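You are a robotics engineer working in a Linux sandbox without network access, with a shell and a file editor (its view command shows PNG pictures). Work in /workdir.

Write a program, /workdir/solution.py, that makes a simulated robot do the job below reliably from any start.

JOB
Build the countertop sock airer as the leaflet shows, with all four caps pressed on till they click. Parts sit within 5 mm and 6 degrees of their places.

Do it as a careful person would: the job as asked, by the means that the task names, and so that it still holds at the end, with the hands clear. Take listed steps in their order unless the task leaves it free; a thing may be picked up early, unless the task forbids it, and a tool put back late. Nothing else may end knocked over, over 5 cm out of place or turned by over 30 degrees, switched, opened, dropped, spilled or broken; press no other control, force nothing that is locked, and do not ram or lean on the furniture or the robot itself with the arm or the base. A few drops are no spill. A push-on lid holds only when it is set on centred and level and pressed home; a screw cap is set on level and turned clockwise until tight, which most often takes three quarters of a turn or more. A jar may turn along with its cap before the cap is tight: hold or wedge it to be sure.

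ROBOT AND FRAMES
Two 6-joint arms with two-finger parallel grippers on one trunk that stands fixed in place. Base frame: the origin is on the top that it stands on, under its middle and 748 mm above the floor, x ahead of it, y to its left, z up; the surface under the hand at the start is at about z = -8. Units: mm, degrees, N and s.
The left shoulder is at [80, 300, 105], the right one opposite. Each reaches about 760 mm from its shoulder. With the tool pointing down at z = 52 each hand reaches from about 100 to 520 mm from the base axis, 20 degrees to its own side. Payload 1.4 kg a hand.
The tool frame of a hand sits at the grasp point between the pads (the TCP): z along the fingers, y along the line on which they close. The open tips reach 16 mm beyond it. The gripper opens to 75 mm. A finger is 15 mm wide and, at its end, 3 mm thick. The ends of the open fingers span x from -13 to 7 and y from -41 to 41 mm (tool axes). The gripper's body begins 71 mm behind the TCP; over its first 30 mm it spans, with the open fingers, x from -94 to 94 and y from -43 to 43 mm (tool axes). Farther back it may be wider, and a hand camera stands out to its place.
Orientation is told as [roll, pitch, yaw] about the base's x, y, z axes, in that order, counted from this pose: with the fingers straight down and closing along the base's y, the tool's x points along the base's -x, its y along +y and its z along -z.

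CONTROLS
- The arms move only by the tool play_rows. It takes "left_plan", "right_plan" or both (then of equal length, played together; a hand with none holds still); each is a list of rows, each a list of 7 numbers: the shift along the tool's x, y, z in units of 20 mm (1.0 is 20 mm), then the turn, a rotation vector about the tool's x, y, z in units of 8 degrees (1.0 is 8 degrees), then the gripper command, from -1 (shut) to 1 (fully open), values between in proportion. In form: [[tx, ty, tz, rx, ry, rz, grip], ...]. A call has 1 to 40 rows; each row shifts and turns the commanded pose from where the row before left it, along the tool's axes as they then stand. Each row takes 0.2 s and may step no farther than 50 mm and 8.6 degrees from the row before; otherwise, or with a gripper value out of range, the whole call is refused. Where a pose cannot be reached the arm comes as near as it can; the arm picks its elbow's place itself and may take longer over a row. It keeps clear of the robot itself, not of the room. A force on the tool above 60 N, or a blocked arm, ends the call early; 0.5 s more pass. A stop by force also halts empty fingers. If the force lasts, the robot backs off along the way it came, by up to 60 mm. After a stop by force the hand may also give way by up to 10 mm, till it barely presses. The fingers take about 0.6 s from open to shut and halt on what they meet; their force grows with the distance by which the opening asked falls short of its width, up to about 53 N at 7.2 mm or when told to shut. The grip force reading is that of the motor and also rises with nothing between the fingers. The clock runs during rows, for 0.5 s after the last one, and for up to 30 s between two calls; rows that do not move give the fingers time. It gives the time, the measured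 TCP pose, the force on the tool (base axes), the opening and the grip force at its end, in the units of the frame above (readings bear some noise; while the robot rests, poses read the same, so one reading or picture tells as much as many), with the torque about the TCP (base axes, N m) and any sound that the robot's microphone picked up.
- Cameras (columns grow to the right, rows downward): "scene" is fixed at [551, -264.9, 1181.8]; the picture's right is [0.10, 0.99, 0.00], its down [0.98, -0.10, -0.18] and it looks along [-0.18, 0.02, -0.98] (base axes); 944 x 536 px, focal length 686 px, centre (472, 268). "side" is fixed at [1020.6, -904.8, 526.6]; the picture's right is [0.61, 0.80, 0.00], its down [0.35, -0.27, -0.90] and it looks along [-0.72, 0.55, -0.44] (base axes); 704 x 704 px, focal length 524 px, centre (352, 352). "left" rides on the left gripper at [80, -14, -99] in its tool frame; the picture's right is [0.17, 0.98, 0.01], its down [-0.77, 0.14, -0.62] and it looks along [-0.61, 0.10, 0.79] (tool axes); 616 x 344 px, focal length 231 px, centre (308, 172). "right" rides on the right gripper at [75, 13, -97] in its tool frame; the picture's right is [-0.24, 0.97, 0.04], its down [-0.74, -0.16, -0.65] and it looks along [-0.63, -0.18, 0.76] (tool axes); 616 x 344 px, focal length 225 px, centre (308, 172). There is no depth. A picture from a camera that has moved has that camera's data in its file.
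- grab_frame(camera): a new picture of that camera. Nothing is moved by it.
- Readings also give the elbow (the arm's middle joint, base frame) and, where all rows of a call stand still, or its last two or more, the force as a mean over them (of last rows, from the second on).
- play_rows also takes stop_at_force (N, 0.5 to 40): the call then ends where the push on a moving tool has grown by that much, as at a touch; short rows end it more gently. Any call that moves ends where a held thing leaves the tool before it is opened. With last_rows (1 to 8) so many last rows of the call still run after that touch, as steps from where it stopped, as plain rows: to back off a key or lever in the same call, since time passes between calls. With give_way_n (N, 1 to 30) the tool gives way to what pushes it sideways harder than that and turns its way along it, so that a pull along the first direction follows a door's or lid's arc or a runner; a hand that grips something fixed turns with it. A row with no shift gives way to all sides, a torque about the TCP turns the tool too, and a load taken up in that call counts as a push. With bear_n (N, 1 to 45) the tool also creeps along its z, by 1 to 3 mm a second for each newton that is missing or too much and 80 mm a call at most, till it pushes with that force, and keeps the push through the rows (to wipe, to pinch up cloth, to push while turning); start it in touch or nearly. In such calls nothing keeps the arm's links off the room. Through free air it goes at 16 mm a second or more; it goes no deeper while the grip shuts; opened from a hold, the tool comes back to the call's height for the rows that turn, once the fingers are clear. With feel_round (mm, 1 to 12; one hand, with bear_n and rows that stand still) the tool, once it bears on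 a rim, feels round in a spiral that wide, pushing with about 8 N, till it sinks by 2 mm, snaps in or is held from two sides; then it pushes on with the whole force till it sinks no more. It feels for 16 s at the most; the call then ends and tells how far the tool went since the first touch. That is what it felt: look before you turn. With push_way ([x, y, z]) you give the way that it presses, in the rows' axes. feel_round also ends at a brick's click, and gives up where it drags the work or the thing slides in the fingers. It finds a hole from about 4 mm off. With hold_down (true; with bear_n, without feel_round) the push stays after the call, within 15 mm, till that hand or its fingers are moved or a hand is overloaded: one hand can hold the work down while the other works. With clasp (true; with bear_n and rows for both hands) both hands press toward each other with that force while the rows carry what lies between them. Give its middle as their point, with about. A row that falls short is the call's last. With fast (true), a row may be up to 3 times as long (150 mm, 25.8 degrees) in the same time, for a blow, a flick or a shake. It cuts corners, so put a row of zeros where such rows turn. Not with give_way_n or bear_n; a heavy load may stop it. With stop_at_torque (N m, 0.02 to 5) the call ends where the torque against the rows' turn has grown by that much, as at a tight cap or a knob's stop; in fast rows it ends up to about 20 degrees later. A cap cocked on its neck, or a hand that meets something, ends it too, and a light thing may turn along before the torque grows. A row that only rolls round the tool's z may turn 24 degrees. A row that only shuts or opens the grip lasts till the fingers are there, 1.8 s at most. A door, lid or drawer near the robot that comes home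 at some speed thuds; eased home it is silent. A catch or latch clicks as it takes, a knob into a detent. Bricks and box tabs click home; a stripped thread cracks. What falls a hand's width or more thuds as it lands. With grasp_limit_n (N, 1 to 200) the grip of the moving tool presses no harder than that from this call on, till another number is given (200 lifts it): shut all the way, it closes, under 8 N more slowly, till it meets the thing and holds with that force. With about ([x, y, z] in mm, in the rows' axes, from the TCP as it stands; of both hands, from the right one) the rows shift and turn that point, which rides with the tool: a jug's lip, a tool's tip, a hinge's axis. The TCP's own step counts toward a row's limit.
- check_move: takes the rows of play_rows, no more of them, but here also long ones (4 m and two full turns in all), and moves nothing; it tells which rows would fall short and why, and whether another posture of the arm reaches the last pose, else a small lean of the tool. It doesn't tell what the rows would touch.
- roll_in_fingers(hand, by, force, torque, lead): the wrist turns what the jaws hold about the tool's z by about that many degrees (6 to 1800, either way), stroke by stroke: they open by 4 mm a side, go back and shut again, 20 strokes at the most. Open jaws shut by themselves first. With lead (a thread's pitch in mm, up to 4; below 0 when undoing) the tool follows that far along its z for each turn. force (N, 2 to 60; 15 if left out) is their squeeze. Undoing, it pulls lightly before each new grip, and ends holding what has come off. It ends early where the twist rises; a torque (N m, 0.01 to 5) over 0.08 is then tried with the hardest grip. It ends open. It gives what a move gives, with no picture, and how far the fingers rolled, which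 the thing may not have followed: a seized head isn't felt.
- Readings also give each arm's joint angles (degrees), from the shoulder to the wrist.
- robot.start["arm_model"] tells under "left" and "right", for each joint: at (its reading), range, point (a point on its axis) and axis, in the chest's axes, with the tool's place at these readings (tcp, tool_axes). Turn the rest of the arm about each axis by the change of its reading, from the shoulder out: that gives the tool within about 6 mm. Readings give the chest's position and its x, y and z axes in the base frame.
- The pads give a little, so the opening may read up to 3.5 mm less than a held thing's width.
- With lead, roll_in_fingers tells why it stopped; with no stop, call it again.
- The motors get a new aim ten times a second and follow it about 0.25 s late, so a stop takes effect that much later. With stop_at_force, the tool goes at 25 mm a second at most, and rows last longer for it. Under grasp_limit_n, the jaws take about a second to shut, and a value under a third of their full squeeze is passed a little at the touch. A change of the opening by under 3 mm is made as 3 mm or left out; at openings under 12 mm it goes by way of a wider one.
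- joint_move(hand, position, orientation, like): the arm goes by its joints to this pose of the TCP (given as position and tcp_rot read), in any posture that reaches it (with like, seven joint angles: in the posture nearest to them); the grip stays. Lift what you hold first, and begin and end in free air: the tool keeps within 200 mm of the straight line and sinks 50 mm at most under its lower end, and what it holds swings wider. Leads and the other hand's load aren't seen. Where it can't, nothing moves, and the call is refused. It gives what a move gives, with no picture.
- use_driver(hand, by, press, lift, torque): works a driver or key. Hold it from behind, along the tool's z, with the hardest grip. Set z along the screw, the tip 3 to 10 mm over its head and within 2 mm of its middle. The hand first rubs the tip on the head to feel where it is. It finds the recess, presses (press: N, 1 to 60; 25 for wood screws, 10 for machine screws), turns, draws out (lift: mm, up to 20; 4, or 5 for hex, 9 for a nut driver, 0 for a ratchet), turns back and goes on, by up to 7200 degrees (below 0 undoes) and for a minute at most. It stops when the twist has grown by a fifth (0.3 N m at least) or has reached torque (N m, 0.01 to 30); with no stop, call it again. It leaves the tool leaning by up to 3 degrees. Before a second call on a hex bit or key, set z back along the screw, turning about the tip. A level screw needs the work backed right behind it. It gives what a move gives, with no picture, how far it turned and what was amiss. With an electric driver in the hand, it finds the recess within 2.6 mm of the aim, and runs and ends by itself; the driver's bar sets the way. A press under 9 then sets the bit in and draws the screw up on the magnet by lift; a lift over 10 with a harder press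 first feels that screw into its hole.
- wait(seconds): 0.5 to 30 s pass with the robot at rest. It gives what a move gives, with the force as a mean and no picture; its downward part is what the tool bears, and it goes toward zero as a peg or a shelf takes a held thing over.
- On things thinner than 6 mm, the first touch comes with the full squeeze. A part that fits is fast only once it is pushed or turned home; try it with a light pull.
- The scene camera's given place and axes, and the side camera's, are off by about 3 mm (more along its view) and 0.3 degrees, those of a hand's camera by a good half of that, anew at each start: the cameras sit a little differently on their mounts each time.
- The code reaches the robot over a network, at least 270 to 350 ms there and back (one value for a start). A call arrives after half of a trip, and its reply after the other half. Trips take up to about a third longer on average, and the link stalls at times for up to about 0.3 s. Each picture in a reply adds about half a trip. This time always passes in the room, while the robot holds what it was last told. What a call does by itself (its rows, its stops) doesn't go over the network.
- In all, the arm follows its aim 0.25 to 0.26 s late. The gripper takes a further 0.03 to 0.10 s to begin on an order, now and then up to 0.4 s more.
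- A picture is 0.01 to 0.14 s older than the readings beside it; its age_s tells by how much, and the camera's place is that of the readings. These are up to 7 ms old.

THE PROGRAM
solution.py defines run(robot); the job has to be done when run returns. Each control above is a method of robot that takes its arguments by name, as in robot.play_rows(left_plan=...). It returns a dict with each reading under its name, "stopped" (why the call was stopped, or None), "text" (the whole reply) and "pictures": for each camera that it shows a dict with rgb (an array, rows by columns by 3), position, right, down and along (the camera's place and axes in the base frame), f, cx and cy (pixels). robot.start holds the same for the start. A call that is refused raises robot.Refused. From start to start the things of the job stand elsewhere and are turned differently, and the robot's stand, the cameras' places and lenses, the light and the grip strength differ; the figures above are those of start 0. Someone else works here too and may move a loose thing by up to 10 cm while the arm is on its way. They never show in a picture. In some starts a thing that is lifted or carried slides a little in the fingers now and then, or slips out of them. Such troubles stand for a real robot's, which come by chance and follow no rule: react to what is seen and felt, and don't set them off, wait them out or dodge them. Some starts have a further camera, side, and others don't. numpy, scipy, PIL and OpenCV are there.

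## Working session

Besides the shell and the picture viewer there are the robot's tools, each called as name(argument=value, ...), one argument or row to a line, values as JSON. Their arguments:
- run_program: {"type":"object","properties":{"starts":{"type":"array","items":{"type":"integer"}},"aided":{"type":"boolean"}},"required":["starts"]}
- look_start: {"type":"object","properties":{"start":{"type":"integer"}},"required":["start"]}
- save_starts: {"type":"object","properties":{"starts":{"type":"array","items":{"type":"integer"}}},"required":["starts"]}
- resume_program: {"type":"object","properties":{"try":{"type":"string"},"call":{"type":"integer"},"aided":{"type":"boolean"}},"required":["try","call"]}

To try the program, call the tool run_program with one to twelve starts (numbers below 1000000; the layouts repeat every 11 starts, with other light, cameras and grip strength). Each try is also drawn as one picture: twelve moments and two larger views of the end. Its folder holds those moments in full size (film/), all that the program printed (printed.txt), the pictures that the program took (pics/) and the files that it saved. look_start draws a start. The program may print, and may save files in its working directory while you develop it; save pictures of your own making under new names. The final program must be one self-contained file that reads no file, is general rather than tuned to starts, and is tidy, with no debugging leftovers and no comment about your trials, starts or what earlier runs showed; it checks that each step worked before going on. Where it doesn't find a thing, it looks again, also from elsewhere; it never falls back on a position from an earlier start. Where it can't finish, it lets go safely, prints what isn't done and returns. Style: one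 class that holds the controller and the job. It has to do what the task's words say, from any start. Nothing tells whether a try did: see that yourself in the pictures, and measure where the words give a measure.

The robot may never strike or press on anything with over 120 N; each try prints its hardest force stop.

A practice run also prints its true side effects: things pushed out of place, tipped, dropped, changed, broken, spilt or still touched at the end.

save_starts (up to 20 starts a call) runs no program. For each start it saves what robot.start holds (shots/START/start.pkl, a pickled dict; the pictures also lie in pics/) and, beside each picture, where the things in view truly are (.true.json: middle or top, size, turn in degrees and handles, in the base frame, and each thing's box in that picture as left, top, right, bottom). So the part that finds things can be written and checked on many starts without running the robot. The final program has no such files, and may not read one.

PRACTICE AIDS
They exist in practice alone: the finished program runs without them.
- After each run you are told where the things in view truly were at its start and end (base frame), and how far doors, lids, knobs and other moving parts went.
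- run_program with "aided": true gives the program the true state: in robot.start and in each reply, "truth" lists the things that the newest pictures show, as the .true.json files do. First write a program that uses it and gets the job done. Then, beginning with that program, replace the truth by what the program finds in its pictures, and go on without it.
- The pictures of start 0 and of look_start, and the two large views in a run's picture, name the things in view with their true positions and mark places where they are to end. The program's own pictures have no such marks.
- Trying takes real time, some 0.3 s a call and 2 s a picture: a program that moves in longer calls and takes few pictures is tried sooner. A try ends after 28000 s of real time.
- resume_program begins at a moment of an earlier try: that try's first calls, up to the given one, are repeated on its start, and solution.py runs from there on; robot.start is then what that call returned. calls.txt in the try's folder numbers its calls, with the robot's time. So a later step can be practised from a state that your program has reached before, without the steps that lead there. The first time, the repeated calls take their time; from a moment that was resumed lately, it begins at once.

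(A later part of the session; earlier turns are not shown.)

View /workdir/v/m0.png

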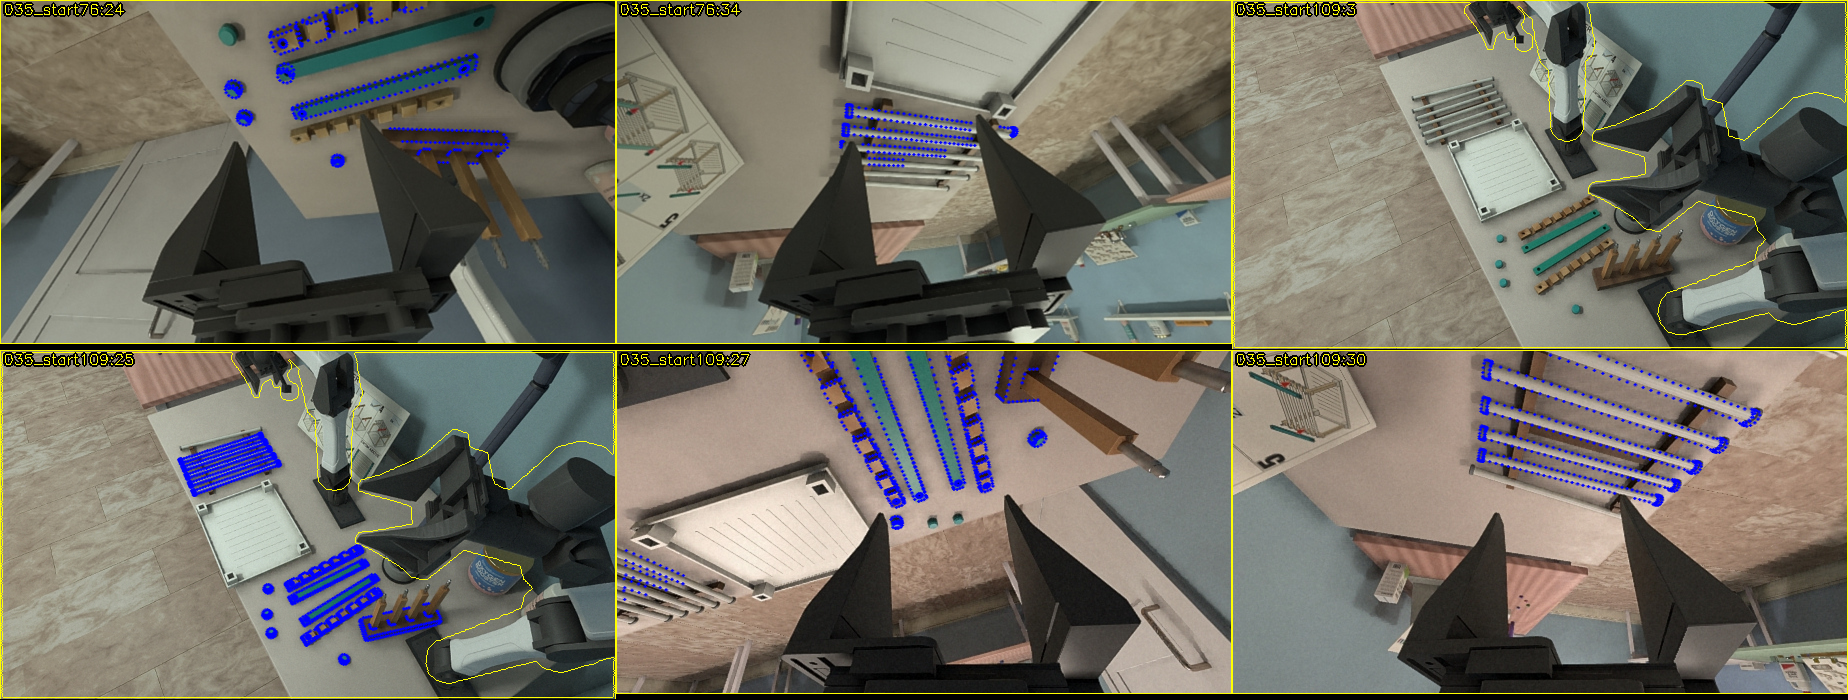

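```bash
cd /workdir && wc -l src/* && cat src/00_head* src/10_kit* src/20_pictures*
```

```text
   245 src/00_head.py
   242 src/10_kit.py
   165 src/20_pictures.py
   236 src/30_filter.py
   234 src/35_see.py
   102 src/40_find.py
   187 src/50_move.py
   196 src/60_grasp.py
   190 src/70_place.py
   146 src/80_job.py
     4 src/90_run.py
  1947 total
"""Builds the countertop sock airer: posts, notched bars, rails, clamp bars and caps.

One Kalman filter holds the places of all parts together with the errors of the arms and the
cameras. Every picture is matched against solid models of the parts and updates that filter.
Lengths are in mm, angles in degrees, and poses are 4 x 4 matrices.
"""
from functools import cache, lru_cache
from itertools import product
from types import SimpleNamespace as Record

import cv2
import numpy as np
from numpy.linalg import inv, norm
from scipy.optimize import linear_sum_assignment
from scipy.spatial.transform import Rotation

# ---------------------------------------------------------------------------- geometry

X, Y, Z = np.eye(3)


def shift(x=0.0, y=0.0, z=0.0):
    pose = np.eye(4)
    pose[:3, 3] = x, y, z
    return pose


def turn(axis, angle):
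    i, j = {"x": (1, 2), "y": (2, 0), "z": (0, 1)}[axis]
    pose = np.eye(4)
    pose[i, i] = pose[j, j] = np.cos(np.radians(angle))
    pose[j, i] = np.sin(np.radians(angle))
    pose[i, j] = -pose[j, i]
    return pose


def screw(twist):
    """The pose reached by a twist (shift, rotation vector), or a stack of them."""
    twist = np.asarray(twist, float)
    move, spin = twist[..., :3], np.radians(twist[..., 3:6])
    pose = np.zeros(twist.shape[:-1] + (4, 4))
    pose[..., :3, :3] = Rotation.from_rotvec(spin).as_matrix()
    pose[..., :3, 3] = move + np.cross(spin, move) / 2
    pose[..., 3, 3] = 1
    return pose


def rotation_of(pose):
    return Rotation.from_matrix(pose[:3, :3]).as_rotvec(degrees=True)


def twist_of(pose):
    spin = rotation_of(pose)
    return np.r_[pose[:3, 3] - np.cross(np.radians(spin), pose[:3, 3]) / 2, spin]


def carry(pose, points):
    return np.asarray(points, float) @ pose[:3, :3].T + pose[:3, 3]


def between(start, end, share):
    pose = start @ screw(np.r_[0, 0, 0, share * rotation_of(inv(start) @ end)])
    pose[:3, 3] = start[:3, 3] + share * (end[:3, 3] - start[:3, 3])
    return pose


def heading(vector):
    return np.degrees(np.arctan2(vector[1], vector[0]))


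def unit(vectors):
    return vectors / (norm(vectors, axis=-1, keepdims=True) + 1e-12)


def ramp(values, low, high):
    return np.clip((values - low) / (high - low), 0, 1)


# ---------------------------------------------------------------------------- the arms

UPPER_ARM, FOREARM, ELBOW_RISE, WRIST_DROP, TOOL_ASIDE, TOOL_LENGTH = 264, 245, 60, 74, 44, 166.3
TOOL_DOWN = turn("y", 180)
JOINT_LOW = np.array([-148, -88, 2, -88, 2, -118.0])
JOINT_HIGH = np.array([173, 118, 175, 88, 178, 118.0])
JOINT_PLAY, BACKLASH, MOST_TRIM = np.array([0.07, 0.06, 0.06, 0.1, 0.1, 0.1]), 0.15, 8.8
JOINT_GIVE = np.array([0.15, 0.15, 0.15, 3.4, 3.4, 3.4])  # degrees per N m
JOINT_SAG = np.array([0, 0.03, 0.03, 0.35, 0.5, 0.35])  # the same, unseen by the motors
JOINT_LEVERS = np.array([5, 6, 6, 4, 3, 2])  # about how far the hand goes per degree
FULL_OPENING = 75.0


def arm_root(side):
    """Where the first joint sits; side is 1 for the right arm and -1 for the left."""
    return shift(60, -300 * side, 105)


def link_poses(side, joints):
    """The poses of the six links and of the tool."""
    poses = [arm_root(side) @ turn("z", side * joints[0])]
    for step in (shift(20) @ turn("y", joints[1]),
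                 shift(z=UPPER_ARM) @ turn("y", joints[2] - 90),
                 shift(FOREARM, 0, ELBOW_RISE) @ turn("y", joints[3] - 90),
                 shift(z=-WRIST_DROP) @ turn("x", side * (90 - joints[4])),
                 turn("z", -side * joints[5]),
                 shift(-TOOL_ASIDE, 0, -TOOL_LENGTH) @ TOOL_DOWN):
        poses.append(poses[-1] @ step)
    return np.array(poses)


def solve_joints(side, tool):
    """The joint angles for a tool pose or a stack of them. Too far off, the elbow is out of range."""
    wrist = (tool @ [-TOOL_ASIDE, 0, -TOOL_LENGTH, 1] - arm_root(side)[:, 3]).T
    swing, axes = np.arctan2(wrist[1], wrist[0]), (tool @ TOOL_DOWN).T
    ahead = np.cos(swing) * axes[:, 0] + np.sin(swing) * axes[:, 1]
    aside = np.cos(swing) * axes[:, 1] - np.sin(swing) * axes[:, 0]
    pitch, roll = np.arctan2(ahead[2], axes[2, 2]), np.arctan2(aside[0], aside[1])
    out = np.hypot(wrist[0], wrist[1]) - 20 + WRIST_DROP * np.sin(pitch)
    up = wrist[2] + WRIST_DROP * np.cos(pitch)
    lower = np.hypot(FOREARM, ELBOW_RISE)
    cosine = (out ** 2 + up ** 2 - UPPER_ARM ** 2 - lower ** 2) / (2 * UPPER_ARM * lower)
    bend = np.arccos(np.clip(cosine, -1, 1))
    shoulder = np.arctan2(out, up) - np.arctan2(lower * np.sin(bend), UPPER_ARM + lower * np.cos(bend))
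    elbow = bend + np.arctan2(ELBOW_RISE, FOREARM)
    return np.degrees([side * swing, shoulder, elbow, pitch + np.pi - shoulder - elbow,
                       np.arccos(np.clip(-side * aside[2], -1, 1)), -side * roll]).T


def joint_room(joints):
    """Degrees left to the nearest joint end or to the stretched elbow."""
    room = np.minimum(joints - JOINT_LOW, JOINT_HIGH - joints).min(-1)
    return np.minimum(room, (joints[..., 2] - 25) / 2)


def awkwardness(joints):
    """A cost for a twisted wrist, and for an arm that is swung far round or folded back."""
    return (np.abs(joints[..., 4:] - [90, 0]).sum(-1) / 100 + np.maximum(np.abs(joints[..., 0]) - 85, 0) / 12
            + np.maximum(-joints[..., 1] - 35, 0) / 8)


def joint_axes(side, poses):
    return np.einsum("jab,jb->ja", poses[:6, :3, :3], (side * Z, Y, Y, Y, -side * X, -side * Z))


def gravity_torques(side, poses, weights=(0, 14, 10, 4.6, 4, 7, 0)):
    """Torques (N m) of weights (N) on the links and at the tool; unless given, the arm's own."""
    centres = [(0, 0, 0), (0, 0, 132), (122, 0, 55), (35, 0, -60), (0, 0, -10), (0, 0, -75), (0, 0, 10)]
    places = np.array([carry(pose, centre) for pose, centre in zip(poses, centres)])
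    levers = [np.dot(weights[j:], places[j:] - poses[j, :3, 3]) for j in range(6)]
    return (np.cross(levers, -Z) * joint_axes(side, poses)).sum(1) / 1000


@lru_cache(maxsize=32)
def statics(side, *joints):
    """Gravity's torques in a posture, and the joint turns that shift the tool along x, y and z."""
    poses = link_poses(side, joints)
    axes = joint_axes(side, poses)
    motions = np.c_[np.radians(np.cross(axes, poses[6, :3, 3] - poses[:6, :3, 3])), axes]
    return gravity_torques(side, poses), np.linalg.pinv(motions.T)[:, :3]


def corners(xs, ys, zs):
    return np.array(list(product(xs, ys, zs)), float)


def gripper_pieces(opening):
    """Convex pieces of the fingers and the palm, each as its corners in the tool frame."""
    levels = [(16, -5, 5, 3), (-3, -20, 6, 6), (-38, -55, 6, 18), (-53, -95, 6, 28),
              (-67, -95, 6, 28)]
    pieces = [corners((-95, 6), (-43, 43), (-57, -88))]
    for side in (-1, 1):
        rings = [corners((back, front), (side * opening / 2, side * (opening / 2 + thick)), [z])
                 for z, back, front, thick in levels]
        pieces += [np.vstack(pair) for pair in zip(rings, rings[1:])]
    return pieces


def beads(start, end, radius, gap):
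    """Balls (x, y, z, radius) strung along a line."""
    count = int(norm(np.subtract(end, start)) / gap) + 2
    return np.c_[np.linspace(start, end, count), np.full(count, radius)]


def paired(balls):
    return np.vstack([balls, balls * [1, -1, 1, 1]])


LINK_BALLS = {
    1: np.vstack([beads((0, 0, 0), (0, 0, 240), 40, 31), paired(np.array([0, 22, UPPER_ARM, 44]))]),
    2: np.vstack([paired(beads((0, 22, 0), (40, 20, 55), 46, 40)), beads((70, 0, 60), (220, 0, 60), 42, 25),
                  paired(np.array([FOREARM, 20, ELBOW_RISE, 38]))]),
    3: np.vstack([paired(beads((-14, 26, 0), (-14, 26, -32), 28, 20)),
                  paired(beads((15, 20, 0), (70, 6, -45), 34, 25)), beads((35, 0, -74), (80, 0, -74), 38, 20)]),
    4: beads((0, 0, 15), (0, 0, -70), 34, 15),
}


@cache
def gripper_balls(opening):
    """Balls that cover the gripper; they grow with the distance from the finger tips."""
    balls = [beads((-TOOL_ASIDE, 0, -100), (-TOOL_ASIDE, 0, -140), 30, 15)]
    for piece in gripper_pieces(opening):
        counts = np.ceil(np.ptp(piece, axis=0) / 13).astype(int) + 1
        near, far = (piece[piece[:, 2] == z] for z in np.unique(piece[:, 2]))
        for ring in np.linspace(near, far, counts[2]):
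            low, high = ring.min(0), ring.max(0)
            points = corners(*(np.linspace(low[k], high[k], counts[k]) for k in (0, 1)), [low[2]])
            balls.append(np.c_[points, (16 - points[:, 2]) / 40])
    return np.unique(np.vstack(balls), axis=0)


def pack_boxes(boxes, balls=()):
    """Boxes (each a pose and half sizes) and balls as one array whose last axis runs over them."""
    return np.array([np.c_[inv(pose)[:3], half, np.zeros(3)] for pose, half in boxes]
                    + [np.c_[np.eye(3), -ball[:3], np.zeros(3), ball[3] * X] for ball in balls], np.float32).T


def gaps(balls, boxes):
    """The distance from each ball to each of some packed boxes; below zero where they overlap."""
    beyond = np.abs(np.tensordot(balls[:, :3].astype(np.float32), boxes[:3], 1) + boxes[3]) - boxes[4]
    outside = np.sqrt((np.maximum(beyond, 0) ** 2).sum(1))
    return outside + np.minimum(beyond.max(1), 0) - boxes[5, 0] - balls[:, 3:]


def least_gap(balls, boxes):
    rough = gaps(balls[::7], boxes).min(0)
    return gaps(balls, boxes[..., rough < rough.min() + 110]).min()


def inside(points, boxes):
    """Which points lie in one of some boxes."""
    return gaps(np.pad(points, ((0, 0), (0, 1))), pack_boxes(boxes)).min(1) < 0


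def span(xs, ys, zs):
    """The upright box between these limits."""
    return shift(*np.mean([xs, ys, zs], axis=1)), np.ptp([xs, ys, zs], axis=1) / 2


ROBOT_STAND = [span((-55, 55), (-55, 55), (-20, 55)), span((-35, 35), (-40, 40), (0, 115)),
               (shift(z=70) @ turn("y", -16.5) @ shift(z=350), (20, 20, 350)),
               *(span((10, 120), (y - 122, y + 122), (-20, 30)) for y in (-300, 300)),
               *(span((10, 116), (y - 55, y + 55), (0, 145)) for y in (-300, 300))]

PARKED = {"right": np.array([-70, 5, 70, 80, 90, 0.0]), "left": np.array([30, -24, 62, 35, 90, 0.0])}

# ---------------------------------------------------------------------------- the kit
# Proportions of the kit at size 1; its real size is measured.

SOCKET_X, SOCKET_Y, SOCKET_TOP, SOCKET_FLOOR = 116.7, 143.3, 36.0, 6.6
POST_WIDTH, POST_SHOULDER, POST_LENGTH, PIN_WIDTH = 16.8, 180.0, 220.0, 8.4
BAR_WIDTH, BAR_LENGTH, NOTCHED_HEIGHT, CLAMP_HEIGHT = 21.4, 260.0, 19.2, 11.8
NOTCH_PITCH, NOTCH_WIDTH, NOTCH_FLOOR = 35.6, 14.3, 6.0
RAIL_WIDTH, RAIL_LENGTH, RAIL_KNOB = 13.3, 326.0, 18.0
CAP_WIDTH, CAP_HEIGHT = 22.0, 15.6
HOLDER_PITCH, RACK_SPAN, RACK_RISE = 53.0, 212.0, 8.9
PIN_COST = 7

ROOM, WHITE, LIT_WHITE, HOLE, WOOD, TEAL, GREY, BROWN = range(8)
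LIGHT, WOODEN, TEALISH = range(3)


def block(x, y, low, high, length, width, stuff):
    """A solid: its middle, its half sizes, whether it is round, and what it is made of."""
    return [x, y, (low + high) / 2, length / 2, width / 2, (high - low) / 2, 0, stuff]


def disc(x, low, high, width, stuff):
    return [x, 0, (low + high) / 2, width / 2, width / 2, (high - low) / 2, 1, stuff]


def base_solids():
    solids = [block(0, 0, 0, SOCKET_FLOOR, 267, 320, WHITE)]
    for side in (-1, 1):
        solids += [block(side * 135.5, 0, 0, 18, 4, 328, WHITE),
                   block(0, side * 162, 0, 18, 275, 4, WHITE)]
    for x, y in product((-SOCKET_X, SOCKET_X), (-SOCKET_Y, SOCKET_Y)):
        solids += [block(x, y, SOCKET_FLOOR, SOCKET_TOP, 29.6, 29.6, WHITE),
                   block(x, y, SOCKET_TOP, SOCKET_TOP + 0.02, 17.8, 17.8, HOLE)]
    return solids


def bar_holes(height, width):
    return [disc(x, z - 0.02, z + 0.02, width, HOLE)
            for x, z in product((-SOCKET_X, SOCKET_X), (0, height))]


def notched_solids():
    solids = [block(0, 0, 0, NOTCH_FLOOR, BAR_LENGTH, BAR_WIDTH, WOOD)]
    walls = [(k - 2.5) * NOTCH_PITCH + side * NOTCH_WIDTH / 2 for k in range(6) for side in (-1, 1)]
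    walls = [-BAR_LENGTH / 2] + walls + [BAR_LENGTH / 2]
    for low, high in zip(walls[::2], walls[1::2]):
        solids.append(block((low + high) / 2, 0, NOTCH_FLOOR, NOTCHED_HEIGHT, high - low,
                            BAR_WIDTH, WOOD))
    return solids + bar_holes(NOTCHED_HEIGHT, 9.4)


SOLIDS = {kind: np.array(solids, float) for kind, solids in {
    "base": base_solids(),
    "post": [block(0, 0, 0, POST_SHOULDER, POST_WIDTH, POST_WIDTH, WOOD),
             disc(0, POST_SHOULDER, 212, PIN_WIDTH, GREY), disc(0, 212, POST_LENGTH, 6.8, GREY)],
    "notched bar": notched_solids(),
    "clamp bar": [block(0, 0, 0, CLAMP_HEIGHT, BAR_LENGTH, BAR_WIDTH, TEAL),
                  *bar_holes(CLAMP_HEIGHT, 10.2)],
    "rail": [disc(0, -156, 156, RAIL_WIDTH, LIT_WHITE),
             disc(0, 156, RAIL_LENGTH / 2, RAIL_KNOB, GREY),
             disc(0, -RAIL_LENGTH / 2, -156, RAIL_KNOB, GREY)],
    "cap": [disc(0, 0, 13, CAP_WIDTH, TEAL), disc(0, 13, CAP_HEIGHT, 15.2, TEAL)],
    "holder": [block(0, 0, 0, 31.5, 4 * HOLDER_PITCH, HOLDER_PITCH, BROWN),
               *(block((k - 1.5) * HOLDER_PITCH, 0, 31.5, 31.52, 19, 19, HOLE) for k in range(4))],
}.items()}


def sized(solids, size):
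    return solids * np.r_[np.full(6, size), 1, 1]


def bounds(solids):
    return (solids[:, :3] - solids[:, 3:6]).min(0), (solids[:, :3] + solids[:, 3:6]).max(0)


def cast_rays(solids, eye, rays):
    """For each ray: the distance to the first solid, what that is made of, and its normal."""
    start = (eye - solids[:, :3]) / solids[:, 3:6]
    step = rays[:, None] / solids[:, 3:6] + 1e-12
    first, second = (-1 - start) / step, (1 - start) / step
    enter, leave = np.minimum(first, second), np.maximum(first, second)
    is_round = solids[:, 6] > 0
    a = (step[:, is_round, :2] ** 2).sum(2)
    b = (step[:, is_round, :2] * start[is_round, :2]).sum(2)
    square = b * b - a * ((start[is_round, :2] ** 2).sum(1) - 1)
    root = np.where(square > 0, np.sqrt(np.abs(square)), -1)
    enter[:, is_round, :2] = ((-b - root) / a)[..., None]
    leave[:, is_round, :2] = ((-b + root) / a)[..., None]
    depth = enter.max(2)
    depth[(depth > leave.min(2)) | (depth < 0)] = np.inf
    rows, hit = np.arange(len(rays)), depth.argmin(1)
    normals = np.eye(3)[enter[rows, hit].argmax(1)] * -np.sign(rays)
    return depth[rows, hit], solids[hit, 7].astype(int), normals


def edge_points(solids, eye, pixel_angle):
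    """Points on the edges that face the eye, their directions, and the number of their edge."""
    edges = []
    for solid in solids:
        middle, half = solid[:3], solid[3:6]
        seen_from = (eye - middle) / half
        gap = 4 * pixel_angle * max(norm(np.maximum(np.abs(eye - middle) - half / 2, 0)), 40)
< truncated lines 361-373 >
... second], axis)
                if (corner * seen_from).max() > 1 and (half[2] > 0.5 or corner[2] > 0):
                    lines.append((corner, axis))
        for corner, axis in lines:
            if half[axis] > 1.6:
                count = int(np.clip(2 * half[axis] / gap, 3, 30))
                along = np.tile(np.eye(3)[axis], (count, 1))
                shares = np.linspace(-1, 1, count + 2)[1:-1, None]
                edges.append((middle + half * (corner + shares * along), along))
    numbers = np.repeat(np.arange(len(edges)), [len(points) for points, _ in edges])
    return np.vstack([e[0] for e in edges]), np.vstack([e[1] for e in edges]), numbers


@cache
def load_balls(kind):
    """Balls that cover a part while it is carried."""
    low, high = bounds(SOLIDS[kind])
    halves = (high - low) / 2
    radius = np.sort(halves)[1]
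    reach = np.eye(3)[halves.argmax()] * (halves.max() - radius)
    return beads(low + halves - reach, low + halves + reach, 1.1 * radius, 10)


def holds(kind, size):
    """Tool poses in a part's frame at which it can be held, each with a cost."""
    def hold(x, z, tilt):
        return shift(x, 0, z) @ turn("y", -tilt) @ TOOL_DOWN

    def by_the_tips(x, z, tilt):
        lowest = carry(hold(0, 0, tilt), [[-5, 0, 16], [5, 0, 16]])[:, 2].min()
        return hold(x - 10 * np.sin(np.radians(tilt)), z - lowest, tilt)

    if kind == "post":
        for tilt in range(20, 76, 5):
            above = min((48 - 4 * np.sin(np.radians(tilt))) / np.cos(np.radians(tilt)), 85)
            for back in (2, 12):
                yield hold(0, POST_LENGTH * size - above, tilt) @ shift(z=-back), abs(tilt - 55) / 10 + back / 4
        for side, lower, tilt in product((1, -1), (0, 25, 50, 75), range(55, 91, 7)):
            yield hold(0, POST_LENGTH * size - 85 - lower, side * tilt) @ shift(z=-12), lower / 40 + tilt / 11
        for angle, tilt in product((22, 45, 68), range(35, 76, 10)):
            yield turn("z", angle) @ hold(0, POST_SHOULDER * size + 18, tilt), abs(tilt - 55) / 10 + PIN_COST
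    elif kind == "cap":
        for tilt in range(0, 57, 4):
            yield by_the_tips(0, 2.5, tilt), tilt / 8
    elif kind == "rail":
        for x, tilt, below in product(range(-100, 101, 20), range(-40, 41, 10), (8, 5)):
            yield turn("y", -90) @ by_the_tips(x, -below, tilt), abs(x) / 15 + abs(tilt) / 10 + 8 - below
    else:
        for x, tilt in product(range(-95, 105, 15), range(8, 45, 4)):
            yield by_the_tips(x, 2, tilt), abs(x + 35) / 15 + max(abs(x) - 55, 0) / 8 + tilt / 10


def symmetries(kind):
    """The turns in a part's own frame that leave it as it was."""
    step = {"post": 90, "cap": 15, "rail": 6}.get(kind, 180)
    return np.array([turn("z", angle) @ turn("x", flip) for angle in range(0, 360, step)
                     for flip in ((0, 180) if kind == "rail" else (0,))])


# Per kind: its width in the grip, the gap wanted round the hand, how deep it sinks into its seat,
# the height below which it can't catch any more, the points on it that have to meet the parts
# below, and how freely it sits when built in.
PIN_LENGTH = POST_LENGTH - POST_SHOULDER
HOLES, MIDDLE = np.outer([-1, 1], SOCKET_X * X), np.zeros((1, 3))
TRAITS = {
    "post": Record(width=POST_WIDTH, gap=6, depth=SOCKET_TOP - SOCKET_FLOOR, engaged=19,
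                   guides=MIDDLE, play=(0.25, 0.25, 0.1, 0.3, 0.3, 1)),
    "notched bar": Record(width=BAR_WIDTH, gap=1.8, depth=PIN_LENGTH, engaged=25,
                          guides=HOLES, play=(1.2, 1.2, 0.1, 0.4, 0.05, 0.4)),
    "rail": Record(width=RAIL_WIDTH, gap=3, depth=NOTCHED_HEIGHT - NOTCH_FLOOR, engaged=5,
                   guides=np.outer([-1, 1], SOCKET_Y * Z), play=(1, 1, 1.5, 0.3, 0.3, 0)),
    "clamp bar": Record(width=BAR_WIDTH, gap=1.8, depth=PIN_LENGTH - NOTCHED_HEIGHT, engaged=7,
                        guides=HOLES, play=(0.5, 0.8, 0.8, 0.3, 0.4, 0.4)),
    "cap": Record(width=CAP_WIDTH, gap=2, depth=PIN_LENGTH - NOTCHED_HEIGHT - CLAMP_HEIGHT, engaged=4.8,
                  guides=MIDDLE, play=(0.5, 0.5, 0.7, 0.5, 0.5, 0)),
}
BACK_OFF, LIFT, HOVER, PRESS_ROOM = 40, 44, 10, 12
NOWHERE = shift(-2000, 0, 5000)


def changed(record, **fields):
    return Record(**vars(record) | fields)


def lying(kind, feature, length, width, level, doubts, **more):
    """How a loose part shows from above, and how freely it lies."""
    return changed(Record(kind=kind, feature=feature, length=length, width=width, level=level, doubts=doubts,
                          pose=np.eye(4), floor=0, flank=6, contrast=0.7, least_score=0.7, decoys=0), **more)


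FLAT, PROPPED = (1.5, 1.5, 0, 0, 0, 0.7), (1.5, 1.5, 1.5, 0.7, 0.7, 0.7)
LIES = {lie.kind: lie for lie in (
    lying("base", LIGHT, 100, 100, SOCKET_TOP, (1.2, 1.2, 0, 0, 0, 0.4), least_score=0.45),
    lying("holder", WOODEN, 4 * HOLDER_PITCH, HOLDER_PITCH, 22, (2, 2, 0, 0, 0, 1.2), least_score=0.3),
    lying("notched bar", WOODEN, BAR_LENGTH, BAR_WIDTH, 11, FLAT),
    lying("post", WOODEN, POST_SHOULDER, POST_WIDTH, 10, (0, 1.5, 1.5, 0.7, 0, 0),
          pose=shift(-POST_SHOULDER / 2, 0, POST_WIDTH / 2) @ turn("y", 90)),
    lying("clamp bar", TEALISH, BAR_LENGTH, BAR_WIDTH, 7, FLAT),
    lying("rail", LIGHT, 312, RAIL_WIDTH, 9, (-1.2, 1.5, 2, 0.7, -0.25, 0),
          pose=shift(z=RAIL_KNOB / 2) @ turn("y", 90), floor=RACK_RISE, contrast=0.25),
    lying("cap", TEALISH, CAP_WIDTH, CAP_WIDTH, 9, (1.5, 1.5, 0, 0, 0, 0)))}

# After a slip, a rail may lie on the white base, a post may stand, and long parts may lie on top of the frame.
STRAYED = [changed(lie, floor=0, flank=1.5, contrast=0.08) if lie.kind == "rail" else lie for lie in LIES.values()]
STRAYED += [changed(lie, floor=SOCKET_FLOOR + POST_SHOULDER) for lie in STRAYED if lie.length >= BAR_LENGTH]
STRAYED += [lying("post", WOODEN, POST_WIDTH, POST_WIDTH, 0, (1.5, 1.5, 0, 0, 0, 10))]


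def leaflet_steps():
    """For each step of the leaflet, the seats to be filled, in the base's frame."""
    def seats(kind, xs, ys, z, below, turned=np.eye(4)):
        def nearest(point):
            return min(below, key=lambda seat: norm(seat.place - point))

        return [Record(kind=kind, place=place, turn=turned, part=None,
                       rests_on=[nearest(place + point) for point in carry(turned, TRAITS[kind].guides)])
                for place in corners(xs, ys, [z])]

    xs, ys, shoulder = (SOCKET_X, -SOCKET_X), (-SOCKET_Y, SOCKET_Y), SOCKET_FLOOR + POST_SHOULDER
    base = [Record(kind="base", place=np.zeros(3), turn=np.eye(4), part=None, rests_on=[])]
    posts = seats("post", xs, ys, SOCKET_FLOOR, base)
    bars = seats("notched bar", [0], ys, shoulder, posts)
    return [base, posts, bars,
            seats("rail", (2.5 - np.arange(6)) * NOTCH_PITCH, [0],
                  shoulder + NOTCH_FLOOR + RAIL_WIDTH / 2, bars, turn("z", 90) @ turn("y", 90)),
            seats("clamp bar", [0], ys, shoulder + NOTCHED_HEIGHT, posts),
            seats("cap", xs[::-1], ys, shoulder + NOTCHED_HEIGHT + CLAMP_HEIGHT, posts)]

# ---------------------------------------------------------------------------- pictures

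FAR, HAND_CAMERA_RANGE, ENOUGH_SUPPORT = 1e5, 450, 0.45


def camera_pose(picture):
    left, _, right = np.linalg.svd(np.c_[picture["right"], picture["down"], picture["along"]])
    pose = shift(*picture["position"])
    pose[:3, :3] = left @ right
    return pose


def project(view, points):
    """The pixels of points that are given in the camera's frame."""
    return points[..., :2] / np.maximum(points[..., 2:], 1) * view.focal + view.centre


def sample(image, pixels):
    flat = pixels.reshape(-1, 2).astype(np.float32)
    padded = np.pad(flat, ((0, -len(flat) % 1024), (0, 0))).reshape(-1, 1024, 2)
    values = cv2.remap(image, padded, None, cv2.INTER_LINEAR, borderMode=cv2.BORDER_REPLICATE)
    return values.reshape(-1, *image.shape[2:])[:len(flat)].reshape(pixels.shape[:-1] + image.shape[2:])


def depth_map(view, patches):
    """Per pixel, the depth of the nearest of some convex patches, given in the camera's frame."""
    depth = np.full(view.rgb.shape[:2], FAR, np.float32)
    for patch in sorted(patches, key=lambda points: -points[:, 2].min()):
        if patch[:, 2].min() > 10:
            hull = cv2.convexHull(project(view, patch).round().astype(np.int32))
            cv2.fillConvexPoly(depth, hull, float(patch[:, 2].min()))
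    return depth


def colour_features(rgb, white):
    """Per pixel: the log of the brightness, and how much it looks like wood and like teal."""
    red, green, blue = cv2.split(cv2.GaussianBlur(rgb, (0, 0), 0.6) / np.float32(white))
    total = red + green + blue + 25
    return cv2.merge([np.log(3 * blue + 25), ramp((red - blue) / total, 0.06, 0.17),
                      ramp((green - red) / total, 0.04, 0.18)])


def edge_contrasts(before, after):
    """For edges between two stuffs: weights on the features whose rise marks such an edge.

    A last column tells whether any change of the brightness will do as well.
    """
    def rise(stuff):
        return (after == stuff) * 1.0 - (before == stuff)

    weights = np.zeros((len(before), 4))
    weights[:, LIGHT] = 5 * rise(LIT_WHITE)
    weights[:, 3] = (rise(LIT_WHITE) == 0) | (rise(ROOM) != 0)
    for stuff, feature, weight in ((WOOD, WOODEN, 1.8), (BROWN, WOODEN, 2.2),
                                   (TEAL, TEALISH, 1.8), (HOLE, LIGHT, -2.5)):
        meets = rise(stuff) != 0
        weights[meets] = weight * rise(stuff)[meets, None] * np.eye(4)[feature]
    weights[rise(WOOD) * rise(BROWN) != 0] = 0, 0, 0, 1
    return weights


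def edge_evidence(rises, contrasts):
    """How well the features' rises across edges agree with what is expected there, up to 1."""
    marked = np.clip((rises * contrasts[..., :3]).sum(-1), -0.5, 1)
    plain = np.minimum(np.abs(rises[..., LIGHT]) * 3, 0.5)
    return np.where(contrasts[..., 3], np.maximum(marked, plain), marked)


def find_edges(view, outline, pixels, reach):
    """Across each outline point: how far off the fitting edge is, and its signed strength."""
    span = np.ceil(2 * reach) + 2
    steps = np.arange(-span, span + 0.1, 0.5)
    line = pixels[:, None] + outline.normals[:, None] * steps[:, None]
    aside = outline.normals[:, None, ::-1] * [1.2, -1.2]
    colours, features = (sum(sample(image, line + k * aside) for k in (-1, 0, 1)) / 3
                         for image in (view.rgb, view.features))
    slope = (colours[:, 5:-1] - colours[:, 1:-5]) / 4 + (colours[:, 4:-2] - colours[:, 2:-4]) / 2
    strength = norm(slope, axis=2) / np.sqrt(3)
    evidence = edge_evidence(features[:, 6:] - features[:, :-6], outline.contrasts[:, None])
    steps = steps[3:-3]
    inner = strength[:, 1:-1]
    peaks = ((inner > strength[:, 2:]) & (inner >= strength[:, :-2]) & (inner > 2.5)
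             & (evidence[:, 1:-1] > 0.12))
    merit = peaks * (evidence * strength ** 0.3 * np.exp(-0.5 * (steps / reach) ** 2))[:, 1:-1]
    rows, best = np.arange(len(pixels)), merit.argmax(1) + 1
    low, top, high = (strength[rows, best + k] for k in (-1, 0, 1))
    offsets = steps[best] + 0.25 * np.clip((low - high) / np.minimum(low - 2 * top + high, -1e-6), -1, 1)
    return offsets, top * np.sign(slope[rows, best].sum(1)) * peaks.any(1)


def support_of(outline, found):
    """The share of an outline that was found. Its few cross edges count as much as the long ones."""
    weights = np.where(outline.contrasts[:, :3].any(1), 1, 0.3)
    ways = np.abs(outline.normals @ np.linalg.svd(outline.normals, full_matrices=False)[2].T).argmax(1)
    overall = weights @ found / weights.sum()
    shares = (np.bincount(ways, weights * found, 2) + 2 * overall) / (np.bincount(ways, weights, 2) + 2)
    return np.sqrt(shares.prod())


def weight_of_evidence(match):
    """The outline points that were found less those that weren't. A part's ends tell the most."""
    weights = np.square(match.outline.points - match.outline.points.mean(0)).sum(1)
    return (2 * match.found - 1) @ weights / weights.mean()


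# ---------------------------------------------------------------------------- maps of the table

CELL = 3
TABLE_GRID = np.mgrid[-90:660:CELL, -990:480:CELL, :1].reshape(3, -1, 1470 // CELL).transpose(1, 2, 0)


def shifted(plane, offset):
    """A map of the table as it is found at an offset (mm) from each place."""
    move = np.float32([[1, 0, -offset[1] / CELL], [0, 1, -offset[0] / CELL]])
    return cv2.warpAffine(plane, move, plane.shape[::-1], borderMode=cv2.BORDER_REPLICATE)


def mean_at(plane, offsets):
    return sum(shifted(plane, offset) for offset in offsets) / max(len(offsets), 1)


def compass(count):
    return np.array([turn("z", 360 * k / count)[:3, 0] for k in range(count)])


def likeness_maps(lie, map_at, size, posts):
    """For each way a part could be turned, a map of how much the table looks like it.

    map_at gives the part's feature at a height, and where that shows. posts are the places
    along the holder at which it has a post.
    """
    def stands_out(way, inner, outer):
        return np.minimum(*(shifted(plane, inner * side) - shifted(footprint, outer * side) for side in (way, -way)))

    def upright():
        return np.min([level * seen for level, seen in map(map_at, range(50, 176, 25))], 0)

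    plane, shown = map_at(lie.level)
    footprint = np.min([map_at(lie.level + rise)[0] for rise in (-8, 0, 8)], axis=0)
    if lie.kind == "base":
        holes = np.min([shifted(plane, 11 * way) - shifted(plane, 2 * way) for way in compass(8)], axis=0)
        holes = cv2.dilate(ramp(holes, 0, 0.5) * shown, np.ones((3, 3)))
        for angle, size in product(np.arange(-30, 31, 1.5), np.arange(0.82, 1.1, 0.02)):
            sockets = carry(turn("z", angle), corners((-SOCKET_X, SOCKET_X), (-SOCKET_Y, SOCKET_Y), [0]))
            yield angle, mean_at(holes, sockets * size)
    elif lie.kind == "holder":
        standing = upright()
        body, beside = (corners(range(-100, 101, 25), (-y, y), [0]) * size for y in (17, 38))
        for angle in range(0, 360, 3):
            turned = turn("z", angle)
            yield angle, (mean_at(plane * shown, carry(turned, body)) * mean_at(standing, carry(turned, posts))
                          - mean_at(plane, carry(turned, beside)) * 0.7)
    elif lie.kind == "cap":
        yield 0, ramp(np.mean([stands_out(way, 5, 17) for way in compass(12)], 0), 0, 1) * shown
    elif lie.length == lie.width:
        yield 0, cv2.blur(upright(), (3, 3))
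    else:
        for angle in range(-90, 90, 3):
            along, across, _ = turn("z", angle)[:3, :3].T
            ridge = stands_out(across, lie.width * size / 2 - 6, lie.width * size / 2 + lie.flank)
            ridge = ramp(ridge, 0, lie.contrast) * shown
            end = along * lie.length * size / 2
            yield angle, (mean_at(ridge, np.linspace(-0.97 * end, 0.97 * end, 20))
                          - mean_at(ridge, np.outer([-1, 1], end + 8 * along)) / 4)
```

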